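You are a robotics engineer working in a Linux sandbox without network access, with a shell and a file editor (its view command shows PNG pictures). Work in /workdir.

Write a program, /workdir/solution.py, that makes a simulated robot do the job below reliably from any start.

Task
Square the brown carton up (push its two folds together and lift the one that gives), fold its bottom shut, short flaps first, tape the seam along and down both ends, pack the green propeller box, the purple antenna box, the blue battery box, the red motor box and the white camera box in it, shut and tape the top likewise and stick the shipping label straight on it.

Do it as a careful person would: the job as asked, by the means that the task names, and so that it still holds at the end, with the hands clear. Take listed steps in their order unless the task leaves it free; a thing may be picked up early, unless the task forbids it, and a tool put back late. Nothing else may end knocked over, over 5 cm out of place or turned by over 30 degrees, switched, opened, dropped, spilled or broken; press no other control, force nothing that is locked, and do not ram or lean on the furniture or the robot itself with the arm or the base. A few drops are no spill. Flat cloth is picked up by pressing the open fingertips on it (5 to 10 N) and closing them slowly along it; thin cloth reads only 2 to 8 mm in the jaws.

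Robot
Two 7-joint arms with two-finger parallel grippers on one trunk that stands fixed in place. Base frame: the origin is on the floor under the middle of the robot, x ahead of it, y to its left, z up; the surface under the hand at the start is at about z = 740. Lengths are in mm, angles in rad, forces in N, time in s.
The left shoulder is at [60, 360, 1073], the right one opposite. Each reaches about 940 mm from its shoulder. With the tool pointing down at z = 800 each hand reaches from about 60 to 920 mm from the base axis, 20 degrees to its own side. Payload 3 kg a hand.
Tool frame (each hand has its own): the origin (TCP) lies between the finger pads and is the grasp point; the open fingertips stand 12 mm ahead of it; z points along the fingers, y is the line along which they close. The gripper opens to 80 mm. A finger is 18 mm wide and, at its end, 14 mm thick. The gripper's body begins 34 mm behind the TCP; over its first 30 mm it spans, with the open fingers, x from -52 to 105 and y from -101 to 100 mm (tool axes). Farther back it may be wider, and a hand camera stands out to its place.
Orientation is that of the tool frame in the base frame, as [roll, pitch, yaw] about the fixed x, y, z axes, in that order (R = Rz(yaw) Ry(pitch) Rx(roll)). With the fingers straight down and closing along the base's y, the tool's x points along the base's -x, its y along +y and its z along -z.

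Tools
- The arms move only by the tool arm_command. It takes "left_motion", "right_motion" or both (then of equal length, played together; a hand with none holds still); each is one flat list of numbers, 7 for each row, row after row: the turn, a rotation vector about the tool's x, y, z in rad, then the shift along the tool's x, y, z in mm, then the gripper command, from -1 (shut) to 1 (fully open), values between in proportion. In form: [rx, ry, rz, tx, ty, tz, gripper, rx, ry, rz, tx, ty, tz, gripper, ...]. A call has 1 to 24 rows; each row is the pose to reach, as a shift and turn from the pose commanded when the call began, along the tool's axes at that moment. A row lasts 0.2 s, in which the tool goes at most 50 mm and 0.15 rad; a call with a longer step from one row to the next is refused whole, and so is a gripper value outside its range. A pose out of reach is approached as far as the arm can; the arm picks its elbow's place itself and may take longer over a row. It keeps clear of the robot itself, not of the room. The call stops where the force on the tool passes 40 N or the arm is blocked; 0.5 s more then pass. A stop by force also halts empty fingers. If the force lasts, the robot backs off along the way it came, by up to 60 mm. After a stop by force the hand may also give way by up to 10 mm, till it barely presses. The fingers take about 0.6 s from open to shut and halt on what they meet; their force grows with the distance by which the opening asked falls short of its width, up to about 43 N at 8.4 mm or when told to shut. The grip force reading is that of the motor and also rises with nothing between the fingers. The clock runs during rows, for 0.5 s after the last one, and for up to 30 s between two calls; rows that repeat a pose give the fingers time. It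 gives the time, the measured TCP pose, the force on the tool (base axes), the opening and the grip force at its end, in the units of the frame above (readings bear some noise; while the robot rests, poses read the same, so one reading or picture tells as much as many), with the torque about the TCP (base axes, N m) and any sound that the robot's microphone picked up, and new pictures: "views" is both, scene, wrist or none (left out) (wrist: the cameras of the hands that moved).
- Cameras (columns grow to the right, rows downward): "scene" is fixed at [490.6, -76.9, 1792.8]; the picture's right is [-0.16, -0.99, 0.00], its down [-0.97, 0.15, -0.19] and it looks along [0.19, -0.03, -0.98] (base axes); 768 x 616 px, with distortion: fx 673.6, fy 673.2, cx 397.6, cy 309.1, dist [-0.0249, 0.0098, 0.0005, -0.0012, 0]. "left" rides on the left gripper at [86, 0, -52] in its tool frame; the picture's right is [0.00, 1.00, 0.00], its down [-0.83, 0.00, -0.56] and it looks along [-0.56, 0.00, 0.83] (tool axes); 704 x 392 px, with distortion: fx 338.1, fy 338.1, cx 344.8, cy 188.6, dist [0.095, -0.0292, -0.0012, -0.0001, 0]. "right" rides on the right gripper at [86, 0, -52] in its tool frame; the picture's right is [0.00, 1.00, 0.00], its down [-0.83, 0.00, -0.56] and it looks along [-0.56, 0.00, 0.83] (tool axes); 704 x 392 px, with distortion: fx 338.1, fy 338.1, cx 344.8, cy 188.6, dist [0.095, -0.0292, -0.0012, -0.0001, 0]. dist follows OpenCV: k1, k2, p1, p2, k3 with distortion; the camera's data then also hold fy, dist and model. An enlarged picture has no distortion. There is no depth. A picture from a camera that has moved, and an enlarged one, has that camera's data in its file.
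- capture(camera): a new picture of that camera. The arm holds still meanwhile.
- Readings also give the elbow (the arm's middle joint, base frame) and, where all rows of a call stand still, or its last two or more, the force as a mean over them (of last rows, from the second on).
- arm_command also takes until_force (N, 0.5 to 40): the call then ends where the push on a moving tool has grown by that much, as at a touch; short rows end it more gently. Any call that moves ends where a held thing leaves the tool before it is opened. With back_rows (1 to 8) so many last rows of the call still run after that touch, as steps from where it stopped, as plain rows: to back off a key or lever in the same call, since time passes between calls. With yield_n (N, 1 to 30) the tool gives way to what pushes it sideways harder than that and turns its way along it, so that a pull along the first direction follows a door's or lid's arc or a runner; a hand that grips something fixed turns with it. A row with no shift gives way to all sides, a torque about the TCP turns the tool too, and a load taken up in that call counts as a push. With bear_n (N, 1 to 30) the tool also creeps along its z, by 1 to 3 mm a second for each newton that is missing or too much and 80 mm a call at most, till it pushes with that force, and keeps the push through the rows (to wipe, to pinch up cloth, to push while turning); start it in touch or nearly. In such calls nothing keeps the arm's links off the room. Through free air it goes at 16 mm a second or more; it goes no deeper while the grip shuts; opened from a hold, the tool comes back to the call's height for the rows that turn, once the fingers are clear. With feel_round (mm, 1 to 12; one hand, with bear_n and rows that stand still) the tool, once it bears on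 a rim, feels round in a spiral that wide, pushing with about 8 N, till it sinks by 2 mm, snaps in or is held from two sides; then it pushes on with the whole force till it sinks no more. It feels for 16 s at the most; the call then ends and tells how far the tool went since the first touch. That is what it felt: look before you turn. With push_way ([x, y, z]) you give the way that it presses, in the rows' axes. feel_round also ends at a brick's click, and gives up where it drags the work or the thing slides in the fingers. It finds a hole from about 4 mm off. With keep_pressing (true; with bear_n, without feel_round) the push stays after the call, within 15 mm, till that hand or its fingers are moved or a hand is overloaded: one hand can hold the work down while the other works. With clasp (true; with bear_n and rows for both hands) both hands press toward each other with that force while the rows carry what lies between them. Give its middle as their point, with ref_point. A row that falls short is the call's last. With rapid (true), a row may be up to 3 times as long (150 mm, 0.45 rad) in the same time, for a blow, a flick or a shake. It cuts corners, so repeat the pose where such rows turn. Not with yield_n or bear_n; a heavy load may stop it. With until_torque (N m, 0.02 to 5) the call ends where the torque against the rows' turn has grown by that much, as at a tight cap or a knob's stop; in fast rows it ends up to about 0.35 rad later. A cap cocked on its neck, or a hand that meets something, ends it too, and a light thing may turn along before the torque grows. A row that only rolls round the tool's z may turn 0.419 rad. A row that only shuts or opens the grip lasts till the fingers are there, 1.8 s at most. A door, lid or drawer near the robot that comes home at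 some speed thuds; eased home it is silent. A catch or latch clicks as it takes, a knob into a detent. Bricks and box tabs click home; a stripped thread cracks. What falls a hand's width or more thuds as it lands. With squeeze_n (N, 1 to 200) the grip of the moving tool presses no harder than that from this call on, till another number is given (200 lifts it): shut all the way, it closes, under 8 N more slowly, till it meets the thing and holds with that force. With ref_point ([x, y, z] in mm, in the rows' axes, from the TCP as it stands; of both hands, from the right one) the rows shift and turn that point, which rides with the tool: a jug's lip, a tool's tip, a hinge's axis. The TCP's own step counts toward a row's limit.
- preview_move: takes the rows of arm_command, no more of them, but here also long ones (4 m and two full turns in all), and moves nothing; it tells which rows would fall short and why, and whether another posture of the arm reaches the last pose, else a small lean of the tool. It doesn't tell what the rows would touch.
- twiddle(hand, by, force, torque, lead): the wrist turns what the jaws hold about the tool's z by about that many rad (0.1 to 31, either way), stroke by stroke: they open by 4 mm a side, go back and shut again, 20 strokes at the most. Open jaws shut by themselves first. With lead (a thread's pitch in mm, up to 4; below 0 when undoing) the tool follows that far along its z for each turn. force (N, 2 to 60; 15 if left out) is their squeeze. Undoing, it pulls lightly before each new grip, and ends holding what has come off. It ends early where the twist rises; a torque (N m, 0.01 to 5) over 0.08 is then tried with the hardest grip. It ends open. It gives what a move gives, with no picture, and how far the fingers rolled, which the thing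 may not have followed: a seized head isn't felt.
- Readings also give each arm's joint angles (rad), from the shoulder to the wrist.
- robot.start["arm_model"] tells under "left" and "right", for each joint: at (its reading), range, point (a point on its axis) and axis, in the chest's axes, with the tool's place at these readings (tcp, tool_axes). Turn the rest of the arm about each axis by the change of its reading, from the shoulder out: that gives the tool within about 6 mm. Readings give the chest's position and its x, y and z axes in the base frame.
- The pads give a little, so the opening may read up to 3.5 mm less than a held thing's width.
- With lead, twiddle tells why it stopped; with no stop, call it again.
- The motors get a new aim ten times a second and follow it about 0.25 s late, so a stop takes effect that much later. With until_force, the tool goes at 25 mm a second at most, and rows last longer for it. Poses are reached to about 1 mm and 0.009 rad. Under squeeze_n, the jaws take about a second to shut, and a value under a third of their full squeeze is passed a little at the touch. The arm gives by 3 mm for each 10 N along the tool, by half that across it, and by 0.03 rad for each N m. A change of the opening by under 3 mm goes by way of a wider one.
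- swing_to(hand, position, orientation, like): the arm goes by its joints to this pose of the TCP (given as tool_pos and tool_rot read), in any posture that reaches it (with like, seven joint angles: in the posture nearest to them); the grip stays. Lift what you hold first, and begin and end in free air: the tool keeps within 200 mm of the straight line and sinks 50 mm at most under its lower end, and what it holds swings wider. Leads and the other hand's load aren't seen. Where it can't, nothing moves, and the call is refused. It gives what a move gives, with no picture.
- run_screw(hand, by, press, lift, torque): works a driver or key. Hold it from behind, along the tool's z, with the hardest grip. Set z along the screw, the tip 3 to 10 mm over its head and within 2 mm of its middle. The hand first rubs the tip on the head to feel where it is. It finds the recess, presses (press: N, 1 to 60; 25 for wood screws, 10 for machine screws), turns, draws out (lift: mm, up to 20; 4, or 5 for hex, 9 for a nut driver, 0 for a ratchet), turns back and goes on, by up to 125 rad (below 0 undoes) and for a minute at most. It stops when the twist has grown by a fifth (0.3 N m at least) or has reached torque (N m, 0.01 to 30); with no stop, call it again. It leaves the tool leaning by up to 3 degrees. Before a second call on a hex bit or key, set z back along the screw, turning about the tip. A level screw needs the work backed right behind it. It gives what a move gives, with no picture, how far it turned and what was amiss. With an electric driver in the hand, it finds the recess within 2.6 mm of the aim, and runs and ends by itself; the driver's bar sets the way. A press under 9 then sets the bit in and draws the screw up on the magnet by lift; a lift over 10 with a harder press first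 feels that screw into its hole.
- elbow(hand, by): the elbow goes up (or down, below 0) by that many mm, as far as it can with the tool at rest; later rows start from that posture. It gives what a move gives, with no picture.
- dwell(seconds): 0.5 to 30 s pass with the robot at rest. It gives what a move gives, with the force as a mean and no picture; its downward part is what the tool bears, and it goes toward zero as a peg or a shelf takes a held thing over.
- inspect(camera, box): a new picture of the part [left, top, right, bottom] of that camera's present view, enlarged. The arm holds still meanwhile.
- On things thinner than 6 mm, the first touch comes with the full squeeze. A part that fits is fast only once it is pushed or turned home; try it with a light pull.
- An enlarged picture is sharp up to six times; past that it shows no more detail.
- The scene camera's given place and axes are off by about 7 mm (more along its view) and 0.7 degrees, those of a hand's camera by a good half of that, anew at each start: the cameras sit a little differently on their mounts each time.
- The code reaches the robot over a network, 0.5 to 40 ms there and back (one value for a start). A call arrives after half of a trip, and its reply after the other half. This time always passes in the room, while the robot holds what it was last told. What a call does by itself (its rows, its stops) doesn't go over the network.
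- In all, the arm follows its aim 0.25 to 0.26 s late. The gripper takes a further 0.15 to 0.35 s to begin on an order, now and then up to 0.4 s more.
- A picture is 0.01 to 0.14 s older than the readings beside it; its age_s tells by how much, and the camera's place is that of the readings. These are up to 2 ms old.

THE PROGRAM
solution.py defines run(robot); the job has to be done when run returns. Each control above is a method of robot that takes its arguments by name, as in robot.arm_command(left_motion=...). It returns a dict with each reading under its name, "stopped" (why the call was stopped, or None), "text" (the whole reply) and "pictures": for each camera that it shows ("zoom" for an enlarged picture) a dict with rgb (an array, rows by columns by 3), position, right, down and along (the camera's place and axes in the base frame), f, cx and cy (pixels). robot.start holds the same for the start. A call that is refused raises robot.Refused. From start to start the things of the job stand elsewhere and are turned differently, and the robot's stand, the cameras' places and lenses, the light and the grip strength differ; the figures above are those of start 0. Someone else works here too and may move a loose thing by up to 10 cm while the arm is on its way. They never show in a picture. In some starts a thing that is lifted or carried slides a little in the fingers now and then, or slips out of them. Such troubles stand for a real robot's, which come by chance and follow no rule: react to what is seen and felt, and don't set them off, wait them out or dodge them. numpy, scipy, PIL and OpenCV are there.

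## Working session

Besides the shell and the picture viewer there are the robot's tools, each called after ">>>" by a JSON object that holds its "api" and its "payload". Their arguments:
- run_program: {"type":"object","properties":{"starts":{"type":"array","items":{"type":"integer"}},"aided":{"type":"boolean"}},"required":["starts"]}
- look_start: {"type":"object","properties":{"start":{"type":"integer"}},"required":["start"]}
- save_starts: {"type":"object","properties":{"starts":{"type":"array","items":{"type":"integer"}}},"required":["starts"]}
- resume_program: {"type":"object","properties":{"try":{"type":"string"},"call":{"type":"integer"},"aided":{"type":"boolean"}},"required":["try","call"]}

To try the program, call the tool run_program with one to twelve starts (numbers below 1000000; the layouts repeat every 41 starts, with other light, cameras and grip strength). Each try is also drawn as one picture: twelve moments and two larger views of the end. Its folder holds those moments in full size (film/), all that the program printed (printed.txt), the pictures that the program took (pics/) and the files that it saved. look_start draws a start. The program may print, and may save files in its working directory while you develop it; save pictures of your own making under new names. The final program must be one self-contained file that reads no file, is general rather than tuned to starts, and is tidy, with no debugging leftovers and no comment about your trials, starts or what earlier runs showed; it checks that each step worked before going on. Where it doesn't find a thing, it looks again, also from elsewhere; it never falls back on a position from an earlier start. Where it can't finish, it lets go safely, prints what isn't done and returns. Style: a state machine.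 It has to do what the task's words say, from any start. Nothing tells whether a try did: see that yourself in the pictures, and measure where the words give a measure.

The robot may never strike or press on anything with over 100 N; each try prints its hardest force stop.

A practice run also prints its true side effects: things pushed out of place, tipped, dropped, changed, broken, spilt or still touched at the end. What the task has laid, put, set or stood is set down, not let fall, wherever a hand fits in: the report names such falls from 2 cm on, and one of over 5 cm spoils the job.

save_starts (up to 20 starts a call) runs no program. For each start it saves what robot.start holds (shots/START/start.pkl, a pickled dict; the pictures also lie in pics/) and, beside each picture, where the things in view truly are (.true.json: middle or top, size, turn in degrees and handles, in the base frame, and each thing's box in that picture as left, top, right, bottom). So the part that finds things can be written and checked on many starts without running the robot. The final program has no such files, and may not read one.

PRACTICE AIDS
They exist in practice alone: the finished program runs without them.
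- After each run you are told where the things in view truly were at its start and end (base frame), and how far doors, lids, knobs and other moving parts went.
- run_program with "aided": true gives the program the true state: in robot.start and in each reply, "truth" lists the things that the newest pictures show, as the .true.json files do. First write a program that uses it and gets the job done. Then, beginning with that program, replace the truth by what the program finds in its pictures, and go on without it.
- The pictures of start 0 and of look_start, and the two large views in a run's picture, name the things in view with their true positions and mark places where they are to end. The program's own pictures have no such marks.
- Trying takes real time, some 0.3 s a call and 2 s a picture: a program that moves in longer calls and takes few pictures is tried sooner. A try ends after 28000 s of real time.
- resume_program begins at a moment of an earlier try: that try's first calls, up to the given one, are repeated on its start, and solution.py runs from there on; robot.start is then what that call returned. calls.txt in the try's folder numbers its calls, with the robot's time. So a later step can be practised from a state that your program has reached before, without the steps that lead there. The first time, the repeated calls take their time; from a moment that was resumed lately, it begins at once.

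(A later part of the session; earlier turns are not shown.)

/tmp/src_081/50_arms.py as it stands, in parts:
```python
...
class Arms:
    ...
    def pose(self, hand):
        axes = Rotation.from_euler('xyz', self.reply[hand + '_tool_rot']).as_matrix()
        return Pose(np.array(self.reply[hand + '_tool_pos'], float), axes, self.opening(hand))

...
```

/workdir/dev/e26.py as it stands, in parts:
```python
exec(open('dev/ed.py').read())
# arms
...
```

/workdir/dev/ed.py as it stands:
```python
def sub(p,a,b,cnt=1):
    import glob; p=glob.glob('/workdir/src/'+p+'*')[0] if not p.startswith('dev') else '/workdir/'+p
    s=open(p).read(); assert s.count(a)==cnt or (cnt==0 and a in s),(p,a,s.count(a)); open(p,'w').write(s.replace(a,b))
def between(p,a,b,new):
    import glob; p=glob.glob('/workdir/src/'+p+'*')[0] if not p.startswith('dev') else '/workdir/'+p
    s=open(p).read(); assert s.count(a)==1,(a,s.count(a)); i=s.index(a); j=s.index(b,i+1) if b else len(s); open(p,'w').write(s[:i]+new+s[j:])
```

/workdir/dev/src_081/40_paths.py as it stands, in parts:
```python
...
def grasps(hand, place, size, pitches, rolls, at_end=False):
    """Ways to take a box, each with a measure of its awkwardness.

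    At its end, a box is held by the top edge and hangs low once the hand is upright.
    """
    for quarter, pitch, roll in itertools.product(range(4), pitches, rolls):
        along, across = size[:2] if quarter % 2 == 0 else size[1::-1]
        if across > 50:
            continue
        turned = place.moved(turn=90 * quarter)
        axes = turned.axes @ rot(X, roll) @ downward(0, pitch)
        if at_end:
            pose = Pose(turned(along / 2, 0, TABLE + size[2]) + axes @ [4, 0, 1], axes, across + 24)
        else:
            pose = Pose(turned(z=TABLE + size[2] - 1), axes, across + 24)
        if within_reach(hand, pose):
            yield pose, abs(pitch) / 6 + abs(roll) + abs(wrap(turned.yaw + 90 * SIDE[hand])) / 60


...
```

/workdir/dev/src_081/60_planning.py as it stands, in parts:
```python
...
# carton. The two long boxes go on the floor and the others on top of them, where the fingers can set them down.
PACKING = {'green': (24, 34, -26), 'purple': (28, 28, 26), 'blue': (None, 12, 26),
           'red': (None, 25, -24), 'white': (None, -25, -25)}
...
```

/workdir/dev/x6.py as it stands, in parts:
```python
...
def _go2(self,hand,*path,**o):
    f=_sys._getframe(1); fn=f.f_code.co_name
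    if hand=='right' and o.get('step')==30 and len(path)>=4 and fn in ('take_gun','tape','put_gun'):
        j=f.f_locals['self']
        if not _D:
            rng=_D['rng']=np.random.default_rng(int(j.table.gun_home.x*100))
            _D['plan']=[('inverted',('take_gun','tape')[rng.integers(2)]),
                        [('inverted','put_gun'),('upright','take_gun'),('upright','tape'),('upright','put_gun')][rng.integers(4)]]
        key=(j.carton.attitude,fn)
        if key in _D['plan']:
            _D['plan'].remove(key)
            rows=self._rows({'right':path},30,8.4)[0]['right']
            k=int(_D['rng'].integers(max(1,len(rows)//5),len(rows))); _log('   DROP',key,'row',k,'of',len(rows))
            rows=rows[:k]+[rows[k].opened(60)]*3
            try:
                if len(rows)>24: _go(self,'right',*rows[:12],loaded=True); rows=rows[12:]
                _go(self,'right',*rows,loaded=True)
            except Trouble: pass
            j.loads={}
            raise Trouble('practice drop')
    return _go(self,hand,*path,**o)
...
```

```bash
cd /workdir; grep -n "inside, until_force=4" solution.py; for d in runs/081*; do echo $d $(grep "pack:2413\|pack:2414\|pack:2415" $d/log.txt | grep -v capture | sed -E 's/.*pack:([0-9]+) \| L \[[-0-9.]+, [-0-9.]+, ([0-9.]+)\] F\[[-0-9.]+, [-0-9.]+, ([-0-9.]+)\] o([0-9.]+).*/\1:\2,F\3,o\4/' | grep ":8[0-3]" | cut -d: -f2 | tr '\n' ' '); done; cat src/30_vision.py | sed -n 1,330p
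```

```text
2416:        arms.go('left', inside, until_force=4, step=5)
runs/081_start208
runs/081_start212
runs/081_start213
runs/081_start218
runs/081_start220
runs/081_start223
runs/081_start226
runs/081_start230
runs/081_start238
runs/081_start240
runs/081_start243
runs/081_start245

# ---------------------------------------------------------------- vision

EDGE_BINS = 12                  # directions of edges that are told apart
UNSEEN = 0.15                   # what a point out of sight counts for
Fit = namedtuple('Fit', 'place extra edges colour seen')


def ramp(value, zero, one):
    return np.clip((value - zero) / (one - zero), 0, 1)


# Colours, from the logarithms of red/green, blue/green and brightness, each relative to the table's.
COLOURS = {
    'red': lambda a, b, v: ramp(a, .35, .6) * ramp(b, -.8, -.5),
    'green': lambda a, b, v: ramp(a, -.25, -.45) * ramp(b, .3, .1),
    'blue': lambda a, b, v: ramp(a, -.35, -.55) * ramp(b, .45, .65),
    'purple': lambda a, b, v: ramp(a, -.3, -.15) * ramp(b, .45, .65),
    'orange': lambda a, b, v: ramp(b, -.45, -.75),
    'white': lambda a, b, v: ramp(b, .08, .2) * ramp(b, .7, .55) * ramp(a, -.5, -.35) * ramp(v, -.8, -.4),
    'brown': lambda a, b, v: ramp(np.abs(a), .25, .15) * ramp(b, .22, .12) * ramp(b, -.7, -.5),
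    'wood': lambda a, b, v: COLOURS['brown'](a, b, v) * ramp(v, -1.1, -.7),
    'dark': lambda a, b, v: ramp(v, -.4, -.7) * ramp(b, -.2, .1),
}


class View:
    """An undistorted picture with its camera, and maps of its edges and colours."""

    def __init__(self, picture):
        self.eye = np.array(picture['position'], float)
        self.axes = np.column_stack([picture['right'], picture['down'], picture['along']])
        self.focal = np.array([picture['f'], picture.get('fy', picture['f'])])
        self.centre = np.array([picture['cx'], picture['cy']])
        self.height, self.width = picture['rgb'].shape[:2]
        lens = np.array([[self.focal[0], 0, self.centre[0]], [0, self.focal[1], self.centre[1]], [0, 0, 1]])
        u, v = cv2.initUndistortRectifyMap(lens, np.array(picture.get('dist', np.zeros(5)), float), None, lens,
                                           (self.width, self.height), cv2.CV_32FC1)
        self.rgb = cv2.remap(picture['rgb'], u, v, cv2.INTER_CUBIC, borderMode=cv2.BORDER_REPLICATE)
        self.valid = (u > 2) & (u < self.width - 3) & (v > 2) & (v < self.height - 3)
        self.valid[[0, -1]] = self.valid[:, [0, -1]] = False
        self.wood = np.zeros(3)
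        self.tool = None
        self.maps = {}

    def remount(self, turn, shift):
        """Turn and shift the camera in the frame of its tool."""
        origin, axes, _ = self.tool
        self.eye = origin + axes @ (turn @ axes.T @ (self.eye - origin) + shift)
        self.axes = axes @ turn @ axes.T @ self.axes

    def project(self, points):
        seen = (points - self.eye) @ self.axes
        return self.centre + self.focal * seen[..., :2] / np.maximum(seen[..., 2:], 1.0)

    def on_plane(self, pixels, z):
        pixels = np.asarray(pixels, float)
        rays = np.concatenate([(pixels - self.centre) / self.focal, np.ones_like(pixels[..., :1])], -1) @ self.axes.T
        return self.eye + rays * (z - self.eye[2]) / np.minimum(rays[..., 2:], -1e-3)

    def cover(self, blocks):
        """Leave out the parts of the picture that these blocks fill."""
        mask = np.zeros((self.height, self.width), np.uint8)
        for block in blocks:
            corners = block.corners()
            ahead = (corners - self.eye) @ self.axes[:, 2] > 10
            if ahead.sum() > 3:
                cv2.fillConvexPoly(mask, cv2.convexHull(self.project(corners[ahead]).astype(np.int32)), 1)
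        self.valid &= mask == 0

    def tones(self):
        if 'tones' not in self.maps:
            red, green, blue = np.moveaxis(np.log(cv2.GaussianBlur(self.rgb.astype(np.float32), (0, 0), .8) + 4), -1, 0)
            self.maps['tones'] = np.stack([red - green, blue - green, green])
        return self.maps['tones']

    def colour(self, name):
        if name not in self.maps:
            share = COLOURS[name](*(self.tones() - self.wood[:, None, None].astype(np.float32)))
            self.maps[name] = np.where(self.valid, share, .3).astype(np.float32)
        return self.maps[name]

    def edges(self, spread=0):
        """Per direction, how surely a sharp edge runs through each pixel, or within the spread of it."""
        if ('edges', spread) in self.maps:
            return self.maps['edges', spread]
        if spread:
            near = np.ones((2 * spread + 1,) * 2, np.uint8)
            maps = [cv2.GaussianBlur(cv2.dilate(m, near), (0, 0), spread / 2) - cv2.blur(m, (41, 41))
                    for m in self.edges()]
        else:
            picture = np.log(self.rgb.astype(np.float32) + 12)
            fine, broad = (self.gradient_forms(picture, sigma) for sigma in (.9, 3.))
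            maps = []
            for angle in np.arange(EDGE_BINS) * np.pi / EDGE_BINS:
                weights = np.float32([np.cos(angle) ** 2, np.sin(2 * angle), np.sin(angle) ** 2])
                across = np.maximum(fine @ weights, 0)
                along = np.maximum(fine[..., 0] + fine[..., 2] - across, 0)
                sharp = np.sqrt(across) - .7 * np.sqrt(along) - np.sqrt(np.maximum(broad @ weights, 0))
                sharp = np.maximum(sharp - .003, 0)
                maps.append(sharp / (sharp + .025))
        self.maps['edges', spread] = np.where(self.valid, np.array(maps), np.float32(UNSEEN))
        return self.maps['edges', spread]

    @staticmethod
    def gradient_forms(picture, sigma):
        smooth = cv2.GaussianBlur(picture, (0, 0), sigma)
        du, dv = (cv2.Sobel(smooth, cv2.CV_32F, *order, scale=1 / 8) for order in ((1, 0), (0, 1)))
        return np.stack([cv2.transform(p, np.full((1, 3), 1 / 3)) for p in (du * du, du * dv, dv * dv)], -1)

    def index(self, pixels):
        u = np.clip(pixels[..., 0] + .5, 0, self.width - 1).astype(np.int32)
        return np.clip(pixels[..., 1] + .5, 0, self.height - 1).astype(np.int32), u

    def sweep(self, points, shifts):
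        """The pixels' flat indices of points (columns) under each of many shifts (rows)."""
        a, b = np.float32((points - self.eye) @ self.axes).T, np.float32(shifts @ self.axes).T[..., None]
        nearness = 1 / np.maximum(a[2] + b[2], 1)
        u, v = (np.clip((a[k] + b[k]) * nearness * float(self.focal[k]) + float(self.centre[k] + .5), 0, size - 1)
                for k, size in enumerate((self.width, self.height)))
        return v.astype(np.int32) * self.width + u.astype(np.int32)

    def tones_at(self, points):
        rows, columns = self.index(self.project(points))
        return self.tones()[:, rows, columns]

    def colour_at(self, name, points):
        return self.colour(name)[self.index(self.project(points))]

    def crossings(self, points, tangents):
        """For points of edges: their pixels, the normals in the picture and the normals' bins."""
        pixels = self.project(points)
        way = self.project(points + tangents) - pixels
        normals = unit(np.stack([-way[:, 1], way[:, 0] + 1e-9], -1))
        bins = np.round(np.arctan2(normals[:, 1], normals[:, 0]) * EDGE_BINS / np.pi).astype(int) % EDGE_BINS
        return pixels, normals, bins

    def edges_at(self, pixels, bins):
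        """Edge evidence at pixels (points by offsets), interpolated."""
        u = np.clip(pixels[..., 0], 0, self.width - 1)
        v = np.clip(pixels[..., 1], 0, self.height - 1) + bins[:, None] * self.height
        return cv2.remap(self.edges().reshape(-1, self.width), u.astype(np.float32), v.astype(np.float32),
                         cv2.INTER_LINEAR)

    def blobs(self, name, z, least):
        """Where the larger patches of a colour lie, if at this height."""
        mask = cv2.morphologyEx((self.colour(name) > .5).astype(np.uint8), cv2.MORPH_CLOSE, np.ones((5, 5), np.uint8))
        _, _, stats, centres = cv2.connectedComponentsWithStats(mask)
        found = []
        for area, centre in zip(stats[1:, cv2.CC_STAT_AREA], centres[1:]):
            point = self.on_plane(centre, z)
            size = area * (np.linalg.norm(point - self.eye) / self.focal[0]) ** 2
            if size > least:
                found.append((point, size))
        return found


def in_sight(view, points, blocks):
    pulled = points + unit(view.eye - points) * .8
    free = np.ones(len(points), bool)
    for block in blocks:
        free &= ~block.grown(-.05).blocks_sight(view.eye, pulled)
    return free


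def placed(blocks, place):
    return [b.carried(place(), place.axes) for b in blocks]


def visible_edges(view, shape, place, screens=(), thin=1):
    """The samples of a shape's edges that nothing hides from this view."""
    which, share = sample_lines(shape.lines, shape.spacing * thin)
    points = place.all(points_on(shape.lines, which, share))
    free = in_sight(view, points, placed(shape.blocks, place) + list(screens))
    return which[free], share[free]


def colour_probes(view, shape, place, screens=()):
    """Local points that should show a colour (+1), and points just outside the outline that should not (-1)."""
    probes = [(name, points, 1) for name, points in shape.spots]
    eye = place.local(view.eye)
    for block in shape.blocks:
        if block.colour:
            rim = shape.spacing
            inner, outer = block.grown(-rim).edges(), block.grown(rim).edges()
            inner, outer = (points_on(e, *sample_lines(e, 3 * rim)) for e in (inner, outer))
            probes += [(block.colour, inner, 1),
                       (block.colour, outer[~block.grown(rim / 2).blocks_sight(eye, outer, np.inf)], -1)]
    probes = [(n, p[in_sight(view, place.all(p), screens)], s) for n, p, s in probes]
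    return [p for p in probes if len(p[1])]


def colour_score(view, probes, place, shifts):
    """How well the colours agree, from -1 to 1, for each shift of the place."""
    total, count = np.zeros(len(shifts)), 0
    for name, points, sign in probes:
        total += sign * view.colour(name).take(view.sweep(place.all(points), shifts)).mean(1)
        count += sign > 0
    return total / max(count, 1)


def search(shape, views, about, radius, turns, screens=(), keep=3):
    """The most likely places within a radius of a place, with headings turned by the given angles."""
    step = max(shape.spacing * .8, radius / 25)
    steps = np.arange(-(radius // step), radius // step + 1) * step
    shifts = np.array([(x, y, 0) for x in steps for y in steps])
    scores = np.zeros((len(turns), len(shifts)))
    for view in views:
        spread = int(np.clip(.6 * step * view.focal[0] / np.linalg.norm(view.eye - about(z=TABLE + 40)), 2, 12))
        for row, turn in zip(scores, turns):
            place = about.moved(turn=turn)
            which, share = visible_edges(view, shape, place, screens, thin=2.5)
            if len(which):
                points = place.all(points_on(shape.lines, which, share))
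                bins = view.crossings(points, unit(np.diff(shape.lines[which], axis=1)[:, 0]) @ place.axes.T)[2]
                row += view.edges(spread).take(view.sweep(points, shifts) + bins * view.valid.size).mean(1)
            row += .5 * colour_score(view, colour_probes(view, shape, place, screens), place, shifts)
    found = []
    for rank in np.argsort(scores, axis=None)[:-300:-1]:
        turn, shift = np.unravel_index(rank, scores.shape)
        place = Place(*(about.xy + shifts[shift, :2]), about.yaw + turns[turn])
        if all(place.gap(p) > 2.5 * step or abs(wrap(place.yaw - p.yaw)) > 15 for p in found):
            found.append(place)
        if len(found) == keep:
            break
    return found


def align(lines_of, values, spans, views, samples_of):
    """Refine parameters till the lines that they give lie on the pictures' edges.

    The first three parameters are searched together and the others one by one, in narrowing ranges.
    """
    values, spans = np.array(values, float), np.array(spans, float)
    grid = np.array(list(itertools.product(np.linspace(-1, 1, 9), repeat=3)))
    line = np.linspace(-1, 1, 25)
    for scale in (1, .45, .18, .06):
        lines = lines_of(values)
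        nudged = [lines_of(values + .01 * d) for d in np.diag(spans)]
        profiles, slopes = [], []
        for view in views:
            which, share = samples_of(view, values)
            points = points_on(lines, which, share)
            pixels, normals, bins = view.crossings(points, unit(lines[which, 1] - lines[which, 0]))
            inside = view.valid[view.index(pixels)]
            if inside.sum() < 5:
                continue
            slope = np.column_stack([((view.project(points_on(n, which, share)) - pixels) * normals).sum(1)
                                     for n in nudged])[inside] * 100 * scale
            reach = np.abs(slope[:, :3]).sum(1).mean() * 2 + 2
            offsets = np.linspace(-reach, reach, 81)
            profile = view.edges_at(pixels[inside, None] + normals[inside, None] * offsets[:, None], bins[inside])
            blur = max(.4, np.abs(slope[:, :3]).max(1).mean() / 7) * 40 / reach
            profiles.append(cv2.GaussianBlur(profile, (2 * int(3 * blur + 1) + 1, 1), blur))
            slopes.append(slope * 40 / reach)
        if not profiles:
            break
        profile, slope = np.concatenate(profiles), np.concatenate(slopes)
        rows = np.arange(len(profile))

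        def best(trials):
            columns = np.clip(trials @ slope.T + 40.5, 0, 80).astype(np.int32)
            return trials[np.argmax(profile[rows, columns].mean(1) - 1e-4 * (trials ** 2).sum(1))]

        step = best(np.pad(grid, ((0, 0), (0, len(values) - 3))))
        for k in range(3, len(values)):
            step = best(step + np.outer(line, np.eye(len(values))[k]))
        values += step * spans * scale
    return values


def judge(shape, place, views, screens=()):
    """How well edges and colours agree with the shape at this place, and how much of it the best view shows."""
    edges, colours, seen = [], [], []
    for view in views:
        which, share = visible_edges(view, shape, place, screens)
        points = place.all(points_on(shape.lines, which, share))
        pixels, normals, bins = view.crossings(points, unit(np.diff(shape.lines[which], axis=1)[:, 0]) @ place.axes.T)
        inside = view.valid[view.index(pixels)]
        if inside.sum() > 5:
            across = pixels[inside, None] + normals[inside, None] * np.linspace(-1, 1, 3)[:, None]
            edges.append(view.edges_at(across, bins[inside]).max(1).mean())
            colours.append(colour_score(view, colour_probes(view, shape, place, screens), place, np.zeros((1, 3)))[0])
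            seen.append(inside.mean())
    if not seen:
        return 0.0, 0.0, 0.0
    weights = np.square(seen)
    return np.average(edges, weights=weights), np.average(colours, weights=weights), max(seen)


def refine(make, views, place, extra=(), extra_spans=(), screens=(), span=None):
    """Fit a shape's place, and the further parameters of its maker, from a near guess."""
    shape = make(*extra)
    size = np.abs(shape.lines[..., :2]).max()
    span = span or shape.spacing

    def lines_of(values):
        return Place(*values[:3]).all(make(*values[3:]).lines)

    def samples_of(view, values):
        return visible_edges(view, make(*values[3:]), Place(*values[:3]), screens)

    values = align(lines_of, [*place, *extra], [span, span, np.degrees(span / size), *extra_spans], views, samples_of)
    place, extra = Place(*values[:3]), tuple(values[3:])
    return Fit(place, extra, *judge(make(*extra), place, views, screens))


def merit(fit):
    return (fit.edges + fit.colour) * min(1.0, .3 + fit.seen)


def calibrate(view, origin, axes, opening):
    """How the hand's camera truly sits, from its view of the pads: a shift in the tool's axes and a roll.

    Also gives how well the pads' outline was matched.
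    """
    pads = pads_shape(opening)
    which, share = sample_lines(pads, 1.0)
    local = points_on(pads, which, share)
    points = origin + local @ axes.T
    pixels, normals, bins = view.crossings(points, unit(np.diff(pads[which], axis=1)[:, 0]) @ axes.T)
    middles = view.project(origin + np.outer(np.sign(local[:, 1]), Y * (opening / 2 + 3)) @ axes.T)
    outward = 2.5 * normals * np.sign(((pixels - middles) * normals).sum(1, keepdims=True))
    shifts = np.array(list(itertools.product(np.arange(-14, 14.1), repeat=3)))
    trials = view.project(points - (shifts @ axes.T)[:, None])
    bright = np.where(view.valid, view.tones()[2], np.nan)
    contrast = np.clip(bright[view.index(trials + outward)] - bright[view.index(trials - outward)], -.8, .8)
    guess = shifts[np.argmax(np.nan_to_num(contrast, nan=.2).mean(1))]

    def lines_of(values):
```

```bash
cd /workdir; for d in runs/081*; do echo ${d: -3} $(grep "pack:2416" $d/log.txt | sed -E 's/.*pack:([0-9]+) \| L \[[-0-9.]+, [-0-9.]+, ([0-9.]+)\] F\[[-0-9.]+, [-0-9.]+, ([-0-9.]+)\] o([0-9.]+).*/\2,F\3,o\4/' | tr '\n' ' '); done; sed -n 330,530p src/30_vision.py
```

```text
208 811.9,F0.7,o34.5 813.2,F1.0,o27.1 812.1,F0.3,o37.6 817.7,F0.8,o42.9 813.7,F1.0,o40.5
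212 814.7,F0.7,o34.9 812.3,F1.4,o26.6 812.7,F0.8,o37.7 818.1,F0.6,o42.9 812.6,F1.5,o39.2
213 814.1,F0.4,o34.7 810.7,F1.6,o27.0 812.9,F1.3,o38.6 817.6,F0.3,o42.7 812.6,F1.5,o39.4
218 813.1,F1.9,o34.8 815.3,F0.3,o26.8 810.8,F2.1,o39.2 817.5,F0.8,o44.1 817.7,F2.0,o39.6
220 812.6,F1.8,o35.1 813.5,F1.3,o26.9 812.8,F2.1,o37.9 817.8,F0.4,o42.9 812.0,F1.6,o39.8
223 811.5,F0.9,o34.7 813.0,F1.6,o26.9 810.4,F1.3,o37.5 817.9,F1.5,o42.6 812.1,F1.4,o39.7
226 812.2,F2.3,o34.9 812.1,F2.8,o26.7 810.2,F-0.1,o37.8 818.0,F1.0,o42.6 814.3,F0.5,o40.5
230 812.1,F2.0,o35.1 811.2,F2.3,o27.1 813.5,F0.8,o37.6 817.9,F-0.3,o42.9 817.7,F1.2,o39.3
238 812.3,F1.9,o35.5 812.9,F2.2,o27.1 812.5,F0.1,o37.7 817.6,F1.0,o43.0 812.8,F2.4,o39.7
240 813.0,F2.2,o34.8 811.9,F0.6,o27.0 811.9,F1.0,o37.5 817.6,F1.1,o42.9 812.7,F2.4,o39.5
243 812.1,F1.5,o34.8 812.2,F1.6,o28.0 811.0,F0.3,o37.8 817.7,F1.7,o42.9 812.0,F1.3,o39.3
245 812.5,F2.0,o34.2 814.7,F1.5,o27.2 813.9,F1.0,o39.3 817.5,F0.8,o42.8 817.6,F1.0,o39.4
    def lines_of(values):
        return view.eye + (origin + (pads - values[:3]) @ axes.T - view.eye) @ rot(view.axes[:, 2], values[3])

    values = align(lines_of, [*guess, 0], [1.5, 1.5, 1.5, 1], [view], lambda *_: (which, share))
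    pixels = view.project(points_on(lines_of(values), which, share))
    return values[:3], values[3], view.edges_at(pixels[:, None], bins).mean()


def best_fit(make, views, guesses, **options):
    fits = [refine(make, views, guess, **options) for guess in guesses]
    return max(fits, key=merit, default=None)


def find_near(shape, views, place, screens=()):
    return refine(lambda: shape, views, search(shape, views, place, 16, np.arange(-6, 7, 3), screens, keep=1)[0],
                  screens=screens)


def patches(views, colour, z, least, most):
    """Places on the table where patches of a colour and of about the right size are seen."""
    found = []
    for view in views:
        for point, size in view.blobs(colour, z, least):
            on_table = 200 < point[0] < 1150 and -850 < point[1] < 750
            if size < most and on_table and all(np.linalg.norm(point - p) > 20 for p in found):
                found.append(point)
    return found


def showing(views, point):
    return [v for v in views if v.valid[v.index(v.project(point))]]


def find_box(views, colour, size, screens=()):
    length, width, height = size
    shape, fits = box_shape(colour, size), []
    turns = np.arange(0, 90 if length == width else 180, 7.5)
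    for point in patches(views, colour, TABLE + height / 2, .2 * length * width, 4 * length * width):
        near = showing(views, point)
        guesses = search(shape, near, Place(*point[:2], 0), 20, turns, screens, keep=2)
        fits.append(best_fit(lambda: shape, near, guesses, screens=screens))
    return max(fits, key=merit, default=None)


def find_gun(views, lie, screens=()):
    """Find the gun from a red patch: the roll's hub if that faces up, else the handle."""
    shape, fits = gun_shape(lie), []
    mark = shape.spots[-1][1].mean(0) if lie.roll == 0 else shape.blocks[0].centre
    for point in patches(views, 'red', mark[2], 1800, 9000):
        near = showing(views, point)
        poses = [Place(*point[:2], yaw).moved(*-mark[:2]) for yaw in range(-180, 180, 5)]
        pose = max(poses, key=lambda p: sum(colour_score(v, colour_probes(v, shape, p), p, np.zeros((1, 3)))[0]
                                            for v in near))
        guesses = search(shape, near, pose, 25, np.arange(-12, 13, 3), screens, keep=1)
        fit = best_fit(lambda: shape, near, guesses, screens=screens)
        if fit.seen > .6 and any(v.colour_at('orange', fit.place.all(shape.spots[0][1])).mean() > .4 for v in near):
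            fits.append(fit)
    return max(fits, key=merit, default=None)


def find_feeder(views):
    shape, fits = feeder_shape(), []
    for point in patches(views, 'white', LABEL_HEIGHT, 1500, 12000):
        near = showing(views, point)
        if any(v.colour_at('dark', circle(*point, 55)).mean() > .35 for v in near):
            fits.append(best_fit(lambda: shape, near, search(shape, near, Place(*point[:2], 0), 25,
                                                             np.arange(-180, 180, 8), keep=2)))
    return max(fits, key=merit, default=None)


def find_large(shape, views, about, radius, turns):
    """Find a large thing in a wide area: roughly first, then finely."""
    return max((find_near(shape, views, rough) for rough in search(shape, views, about, radius, turns, keep=4)),
               key=merit)


def find_table_edge(views):
    """The x of the table's near edge, where the floor's colour gives way to the wood's."""
    xs = np.arange(100, 560, 4)
    points = np.array([[(x, y, TABLE) for y in range(-600, 400, 20)] for x in xs], float)
    wood = np.mean([view.colour_at('wood', points).mean(1) for view in views], axis=0)
    return float(xs[np.argmax(np.correlate(wood, np.repeat([-1, 1], 10), 'valid')) + 10])


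def support(views, lines, blocks, spacing):
    """How many samples of these lines lie on edges, less a toll for each one in sight."""
    which, share = sample_lines(lines, spacing)
    points, tangents = points_on(lines, which, share), unit(np.diff(lines[which], axis=1)[:, 0])
    total = 0.0
    for view in views:
        pixels, normals, bins = view.crossings(points, tangents)
        free = in_sight(view, points, blocks) & view.valid[view.index(pixels)]
        if free.any():
            across = pixels[free, None] + normals[free, None] * np.linspace(-1.5, 1.5, 4)[:, None]
            total += (view.edges_at(across, bins[free]).max(1) - .25).sum()
    return total


def find_flaps(views, attitude, place, flaps, skew):
    """The angles of the upper flaps, each tried over its whole range; a hidden one keeps its guess."""
    flaps = list(flaps)
    for k in (2, 3) if min(flaps[2:]) > 12 else (2, 3, 0, 1):
        def score(angle):
            blocks = placed(carton_shape(attitude, flaps[:k] + [angle] + flaps[k + 1:], skew).blocks, place)
            return support(views, blocks[k].edges(), blocks, 8) - 2 * min(1, abs(angle - flaps[k]) / 30)
        flaps[k] = max(np.arange(-100, 101, 3), key=score)
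    return flaps


def find_carton(views, attitude, about, flaps, skew, radius):
    """Fit the opened carton. Gives the fit, the angles of the flaps and the skew. Shut flaps are taken to stay so."""
    def make(skew, *angles):
        return carton_shape(attitude, angles or flaps, skew)

    shape, loose = make(skew), () if flaps == SHUT else flaps
    guesses = search(shape, views, about, radius, np.arange(-30, 31, 5)) if radius else [about]
    guesses = [search(shape, views, guess, 17, np.arange(-6, 7, 3), keep=1)[0] for guess in guesses]
    fit = best_fit(make, views, guesses, extra=(skew, *loose), extra_spans=(8, *[10] * len(loose)))
    if loose and attitude != 'lying':
        loose = find_flaps(views, attitude, fit.place, fit.extra[1:], fit.extra[0])
        fit = refine(make, views, fit.place, (fit.extra[0], *loose), (3, 4, 4, 4, 4), span=5)
    return fit, fit.extra[1:] or flaps, fit.extra[0]


def area_inside(view, colour, place):
    """How many square mm of a colour lie in the upright carton."""
    floor = np.array([(x, y, TABLE + 45) for x in range(-96, 97, 4) for y in range(-68, 69, 4)], float)
    return 16 * np.sum(view.colour_at(colour, place.all(floor)) > .5)


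def tape_contrast(view, place, point, way):
    """How much the hue round a point on the strip's line, which runs along a way, differs from the bare card's beside it."""
    stretch = point + np.outer((-4, -2, 0, 2, 4), way)
    strip, bare = (np.mean([view.tones_at(place.all(stretch + s * y * Y))[:2] for y in ys for s in (-1, 1)], axis=(0, 2))
                   for ys in ((8, 12), (36, 40, 44)))
    return np.linalg.norm(strip - bare)


class Eyes:
    """Takes pictures and keeps what is known of the cameras: their true mounting and the table's colour in each."""

    def __init__(self, robot, arms):
        self.robot, self.arms = robot, arms
        self.mounts = {hand: (np.eye(3), np.zeros(3)) for hand in HANDS}
        self.wood = {}
        self.given = {}             # each camera's stated place and axes, in its tool's frame
        for hand in HANDS:
            view, tool = View(robot.start['pictures'][hand]), arms.pose(hand)
            self.given[hand] = (view.eye - tool.point) @ tool.axes, tool.axes.T @ view.axes

    def capture(self, hand):
        view = View(self.robot.capture(camera=hand)['pictures'][hand])
        eye, axes = self.given[hand]
        tool = view.axes @ np.linalg.inv(axes)
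        view.tool = view.eye - tool @ eye, tool, self.arms.opening(hand)
        return view

    def look(self, hand):
        view = self.capture(hand)
        origin, axes, opening = view.tool
        view.wood = self.wood.get(hand, view.wood)
        view.remount(*self.mounts[hand])
        view.cover([block.carried(origin, axes) for block in finger_blocks(opening)])
        return view

    def mount(self, hand):
        """Correct a hand camera's place by its view of the open fingers. Tells whether they were seen well."""
        view = self.capture(hand)
        origin, axes, _ = view.tool
        shift, roll, evidence = calibrate(view, *view.tool)
        if evidence > .35:
            eye, turn = (view.eye - origin) @ axes, rot(view.axes[:, 2] @ axes, roll)
            self.mounts[hand] = turn, shift + eye - turn @ eye
        return evidence > .35

    def trim(self, hand, views, shape, place):
        """Correct the camera's remaining tilt, in these views too: the last two must agree on a flat thing's place."""
        fits = [refine(lambda: shape, [view], place) for view in views[-2:]]
        if min(fit.edges for fit in fits) < .4 or min(fit.seen for fit in fits) < .45:
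            return
        point = place(z=TABLE + 10)
        drifts = []
        for view in views[-2:]:
            moves = np.cross(view.axes.T[:2], point - view.tool[0])
            ray = point - view.eye
            drifts.append((moves - np.outer(moves[:, 2], ray / ray[2]))[:, :2].T)
        tilt = np.linalg.solve(drifts[0] - drifts[1], fits[1].place.xy - fits[0].place.xy)
        if np.linalg.norm(tilt) < .03:
            turn = Rotation.from_rotvec(views[0].axes[:, :2] @ tilt @ views[0].tool[1]).as_matrix()
            self.mounts[hand] = tuple(turn @ part for part in self.mounts[hand])
            for view in views:
                view.remount(turn, np.zeros(3))

    def learn_wood(self, camera, views):
        points = np.array([(x, y, TABLE) for x in range(420, 800, 10) for y in range(-650, 300, 10)], float)
        tones = [view.tones_at(points)[:, view.valid[view.index(view.project(points))]] for view in views]
        self.wood[camera] = np.median(np.hstack(tones), axis=1)
        for view in views:
            view.wood = self.wood[camera]
```

```bash
cd /workdir; python - <<'E'
exec(open('dev/ed.py').read())
sub('40',"axes @ [4, 0, 1]","axes @ [4, 0, -2]")
sub('60',"'green': (24, 34, -26), 'purple': (28, 28, 26)","'green': (22, 34, -26), 'purple': (26, 28, 26)")
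s=open('dev/x6.py').read()
s=s.replace("""[('inverted',('take_gun','tape')[rng.integers(2)]),
                        [('inverted','put_gun'),('upright','take_gun'),('upright','tape'),('upright','put_gun')][rng.integers(4)]]""","""[('inverted',('tape','tape','put_gun')[rng.integers(3)]),('upright',('tape','put_gun')[rng.integers(2)])]""")
s=s.replace("k=int(_D['rng'].integers(max(1,len(rows)//5),len(rows)));","k=int(_D['rng'].integers(len(rows)//3,len(rows)) if fn=='tape' else _D['rng'].integers(1,len(rows)//2));")
s=s.replace("            j.loads={}\n","            j.loads={}; self.lost_at=[self.pose('right').point]\n")
open('dev/x6.py','w').write(s)
E
python dev/build.py exp=x6.py max=12
```

```text
2634 lines
```

>>> {"api": "run_program", "payload": {"starts": [124,125,127,128,132,134,137,139,142,143,147,152], "aided": true}}

```text
start 124: the program ran to its end; ended at 141 s after 91 calls; force stops 0; side effects: none; picture: runs/082_start124/film.png
truly, at the start (base frame, mm): green propeller box middle [738.0, -28.0, 752.0], turned -83.0 degrees; brown carton inside top [696.0, -266.0, 818.0], turned -98.0 degrees; purple antenna box middle [760.0, 58.0, 753.0], turned 87.0 degrees; blue battery box middle [705.0, -115.0, 756.0], turned -105.0 degrees; red motor box middle [645.0, -3.0, 757.0], turned 93.0 degrees; white camera box middle [583.0, -107.0, 756.0], turned -114.0 degrees; shipping label middle [837.0, -40.0, 815.0], turned -93.0 degrees; brown carton back bottom flap middle [632.0, -409.0, 751.0], turned to 0.0 degrees (shut 90.0, open 0.0); brown carton right bottom flap middle [632.0, -439.0, 744.0], turned to -0.0 degrees (shut 90.0, open 0.0); brown carton front bottom flap middle [652.0, -260.0, 742.0], turned to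 0.0 degrees (shut 90.0, open 0.0); brown carton left bottom flap middle [660.0, -231.0, 748.0], turned to 0.0 degrees (shut 90.0, open 0.0); brown carton back wall middle [720.0, -421.0, 751.0], turned to 178.0 degrees (shut 90.0, open 0.0); brown carton left wall middle [744.0, -243.0, 748.0], turned to 2.0 degrees (shut 90.0, open 0.0)
truly, at the end (base frame, mm): brown carton middle [740.0, -272.0, 742.0], turned -98.0 degrees; green propeller box middle [738.0, -28.0, 752.0], turned -83.0 degrees; brown carton inside top [696.0, -266.0, 818.0], turned -98.0 degrees; purple antenna box middle [760.0, 58.0, 753.0], turned 87.0 degrees; blue battery box middle [705.0, -115.0, 756.0], turned -105.0 degrees; red motor box middle [645.0, -3.0, 757.0], turned 93.0 degrees; white camera box middle [583.0, -107.0, 756.0], turned -114.0 degrees; shipping label middle [837.0, -40.0, 815.0], turned -93.0 degrees; brown carton right bottom flap middle [632.0, -439.0, 744.0], turned to -0.0 degrees (shut 90.0, open 0.0); brown carton back bottom flap middle [632.0, -409.0, 751.0], turned to 0.0 degrees (shut 90.0, open 0.0); red tape gun middle [736.0, -587.0, 769.0], turned -15.0 degrees; brown carton right wall middle [716.0, -451.0, 744.0], turned to 2.0 degrees (shut 90.0, open 0.0)
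truly, parts that move: brown carton back bottom flap turns from 90 (shut) to 0 (open) degrees: 0 at the start, 0 to 0 on the way, 0 at the end; brown carton right bottom flap turns from 90 (shut) to 0 (open) degrees: -0 at the start, -0 to -0 on the way, -0 at the end; brown carton front bottom flap turns from 90 (shut) to 0 (open) degrees: 0 at the start, 0 to 0 on the way, 0 at the end; brown carton left bottom flap turns from 90 (shut) to 0 (open) degrees: 0 at the start, 0 to 0 on the way, 0 at the end; brown carton back wall turns from 90 (shut) to 0 (open) degrees: 178 at the start, 178 to 178 on the way, 178 at the end; brown carton left wall turns from 90 (shut) to 0 (open) degrees: 2 at the start, 2 to 2 on the way, 2 at the end; brown carton right wall turns from 90 (shut) to 0 (open) degrees: 2 at the start, 2 to 2 on the way, 2 at the end; brown carton back top flap turns from 90 (shut) to 0 (open) degrees: 0 at the start, 0 to 0 on the way, 0 at the end
survey: the left hand fell 29 mm short
survey: the left hand fell 30 mm short
survey: the left hand fell 29 mm short
survey: the left hand fell 28 mm short
Not done: square the carton, shut the bottom, tape the bottom, pack the green box, pack the purple box, pack the blue box, pack the red box, pack the white box, shut the top, tape the top, stick the label
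end t 141 calls 91

start 125: the program ran to its end; ended at 1175 s after 675 calls; force stops 0; side effects: none; picture: runs/082_start125/film.png
truly, at the start (base frame, mm): green propeller box middle [529.0, 105.0, 752.0], turned -103.0 degrees; brown carton inside top [485.0, -145.0, 818.0], turned -117.0 degrees; purple antenna box middle [655.0, 175.0, 753.0], turned 75.0 degrees; blue battery box middle [669.0, -17.0, 756.0], turned 168.0 degrees; red motor box middle [644.0, 85.0, 757.0], turned -74.0 degrees; white camera box middle [483.0, 177.0, 756.0], turned 177.0 degrees; shipping label middle [748.0, 70.0, 815.0], turned -90.0 degrees; folded orange t-shirt middle [635.0, 353.0, 792.0], turned -90.0 degrees; brown carton left top flap middle [614.0, -178.0, 748.0], turned to 0.0 degrees (shut 90.0, open 0.0); folded orange t-shirt middle [635.0, 348.0, 771.0], turned -89.0 degrees; brown carton front top flap middle [603.0, -206.0, 742.0], turned to 0.0 degrees (shut 90.0, open 0.0); brown carton left wall middle [538.0, -139.0, 748.0], turned to 2.0 degrees (shut 90.0, open 0.0); folded orange t-shirt middle [635.0, 354.0, 750.0], turned -91.0 degrees; brown carton back top flap middle [535.0, -340.0, 751.0], turned to 0.0 degrees (shut 90.0, open 0.0); brown carton back wall middle [456.0, -299.0, 751.0], turned to 178.0 degrees (shut 90.0, open 0.0); brown carton right top flap middle [518.0, -365.0, 744.0], turned to -0.0 degrees (shut 90.0, open 0.0)
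truly, at the end (base frame, mm): brown carton middle [511.0, -88.0, 792.0], turned 28.0 degrees; shipping label middle [534.0, -121.0, 845.0], turned -62.0 degrees; folded orange t-shirt middle [635.0, 348.0, 771.0], turned -89.0 degrees; red tape gun middle [678.0, -546.0, 769.0], turned 5.0 degrees; folded orange t-shirt middle [635.0, 354.0, 750.0], turned -91.0 degrees
truly, parts that move: brown carton left top flap turns from 90 (shut) to 0 (open) degrees: 0 at the start, 0 to 92.1 on the way, 89.8 at the end; brown carton front top flap turns from 90 (shut) to 0 (open) degrees: 0 at the start, -87.4 to 90.1 on the way, 90.1 at the end; brown carton left wall turns from 90 (shut) to 0 (open) degrees: 2 at the start, 2 to 103.2 on the way, 87.4 at the end; brown carton back top flap turns from 90 (shut) to 0 (open) degrees: 0 at the start, -86.9 to 90.4 on the way, 89.8 at the end; brown carton back wall turns from 90 (shut) to 0 (open) degrees: 178 at the start, 76.8 to 178 on the way, 92.6 at the end; brown carton right top flap turns from 90 (shut) to 0 (open) degrees: -0 at the start, -0 to 91.8 on the way, 89.8 at the end; brown carton right wall turns from 90 (shut) to 0 (open) degrees: 2 at the start, 2 to 103.2 on the way, 87.4 at the end; brown carton back bottom flap turns from 90 (shut) to 0 (open) degrees: 0 at the start, -0.2 to 90.4 on the way, 90 at the end
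clear: the fingers shut to 0 mm instead of 36 mm
put_gun: practice drop
put_gun: practice drop
The job is done.
end t 1175 calls 674

start 127: the program ran to its end; ended at 1361 s after 766 calls; force stops 0; side effects: none; picture: runs/082_start127/film.png
truly, at the start (base frame, mm): brown carton middle [631.0, -83.0, 742.0], turned -95.0 degrees; green propeller box middle [441.0, 259.0, 752.0], turned 121.0 degrees; brown carton inside top [586.0, -80.0, 818.0], turned -95.0 degrees; purple antenna box middle [665.0, 211.0, 753.0], turned -140.0 degrees; blue battery box middle [544.0, 102.0, 756.0], turned -52.0 degrees; red motor box middle [449.0, 84.0, 757.0], turned -40.0 degrees; white camera box middle [554.0, 205.0, 756.0], turned 20.0 degrees; shipping label middle [774.0, 177.0, 815.0], turned -71.0 degrees; brown carton back bottom flap middle [530.0, -225.0, 751.0], turned to 0.0 degrees (shut 90.0, open 0.0); brown carton right bottom flap middle [531.0, -256.0, 744.0], turned to -0.0 degrees (shut 90.0, open 0.0); brown carton back wall middle [619.0, -233.0, 751.0], turned to 178.0 degrees (shut 90.0, open 0.0); brown carton front bottom flap middle [542.0, -76.0, 742.0], turned to 0.0 degrees (shut 90.0, open 0.0); brown carton right wall middle [616.0, -263.0, 744.0], turned to 2.0 degrees (shut 90.0, open 0.0); brown carton left bottom flap middle [548.0, -46.0, 748.0], turned to 0.0 degrees (shut 90.0, open 0.0); brown carton left wall middle [633.0, -53.0, 748.0], turned to 2.0 degrees (shut 90.0, open 0.0); brown carton back top flap middle [707.0, -240.0, 751.0], turned to 0.0 degrees (shut 90.0, open 0.0)
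truly, at the end (base frame, mm): brown carton middle [497.0, -103.0, 792.0], turned 31.0 degrees; shipping label middle [525.0, -132.0, 845.0], turned -60.0 degrees; folded orange t-shirt middle [635.0, 453.0, 792.0], turned -90.0 degrees; folded orange t-shirt middle [635.0, 448.0, 771.0], turned -89.0 degrees; folded orange t-shirt middle [635.0, 453.0, 750.0], turned -91.0 degrees; red tape gun middle [608.0, -435.0, 769.0], turned 12.0 degrees
truly, parts that move: brown carton back bottom flap turns from 90 (shut) to 0 (open) degrees: 0 at the start, -1.4 to 90.5 on the way, 90 at the end; brown carton right bottom flap turns from 90 (shut) to 0 (open) degrees: -0 at the start, -0 to 172 on the way, 89.7 at the end; brown carton back wall turns from 90 (shut) to 0 (open) degrees: 178 at the start, 75.7 to 178 on the way, 92.6 at the end; brown carton front bottom flap turns from 90 (shut) to 0 (open) degrees: 0 at the start, -1.4 to 90.5 on the way, 90 at the end; brown carton right wall turns from 90 (shut) to 0 (open) degrees: 2 at the start, 2 to 104.3 on the way, 87.4 at the end; brown carton left bottom flap turns from 90 (shut) to 0 (open) degrees: 0 at the start, 0 to 172 on the way, 89.7 at the end; brown carton left wall turns from 90 (shut) to 0 (open) degrees: 2 at the start, 2 to 104.3 on the way, 87.4 at the end; brown carton back top flap turns from 90 (shut) to 0 (open) degrees: 0 at the start, -87.9 to 90.1 on the way, 89.8 at the end
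tape: practice drop
fold_longs: the left hand fell 70 mm short
put_gun: practice drop
The job is done.
end t 1361 calls 766

start 128: the program ran to its end; ended at 1499 s after 884 calls; force stops 0; side effects: order gun is still touched; green propeller box was let fall 2 cm into its place; picture: runs/082_start128/film.png
truly, at the start (base frame, mm): brown carton middle [700.0, -110.0, 742.0], turned -91.0 degrees; green propeller box middle [795.0, 134.0, 752.0], turned -75.0 degrees; brown carton inside top [656.0, -109.0, 818.0], turned -91.0 degrees; purple antenna box middle [669.0, 179.0, 753.0], turned -159.0 degrees; blue battery box middle [626.0, 76.0, 756.0], turned 52.0 degrees; red motor box middle [595.0, 190.0, 757.0], turned -119.0 degrees; white camera box middle [764.0, 53.0, 756.0], turned 95.0 degrees; shipping label middle [927.0, 133.0, 815.0], turned -55.0 degrees; brown carton back bottom flap middle [608.0, -258.0, 751.0], turned to 0.0 degrees (shut 90.0, open 0.0); brown carton front bottom flap middle [611.0, -108.0, 742.0], turned to 0.0 degrees (shut 90.0, open 0.0); brown carton back wall middle [697.0, -260.0, 751.0], turned to 178.0 degrees (shut 90.0, open 0.0); brown carton left bottom flap middle [616.0, -78.0, 748.0], turned to 0.0 degrees (shut 90.0, open 0.0); brown carton left wall middle [701.0, -80.0, 748.0], turned to 2.0 degrees (shut 90.0, open 0.0); brown carton back top flap middle [786.0, -262.0, 751.0], turned to 0.0 degrees (shut 90.0, open 0.0); folded orange t-shirt middle [785.0, 403.0, 792.0], turned -90.0 degrees; folded orange t-shirt middle [785.0, 398.0, 771.0], turned -89.0 degrees
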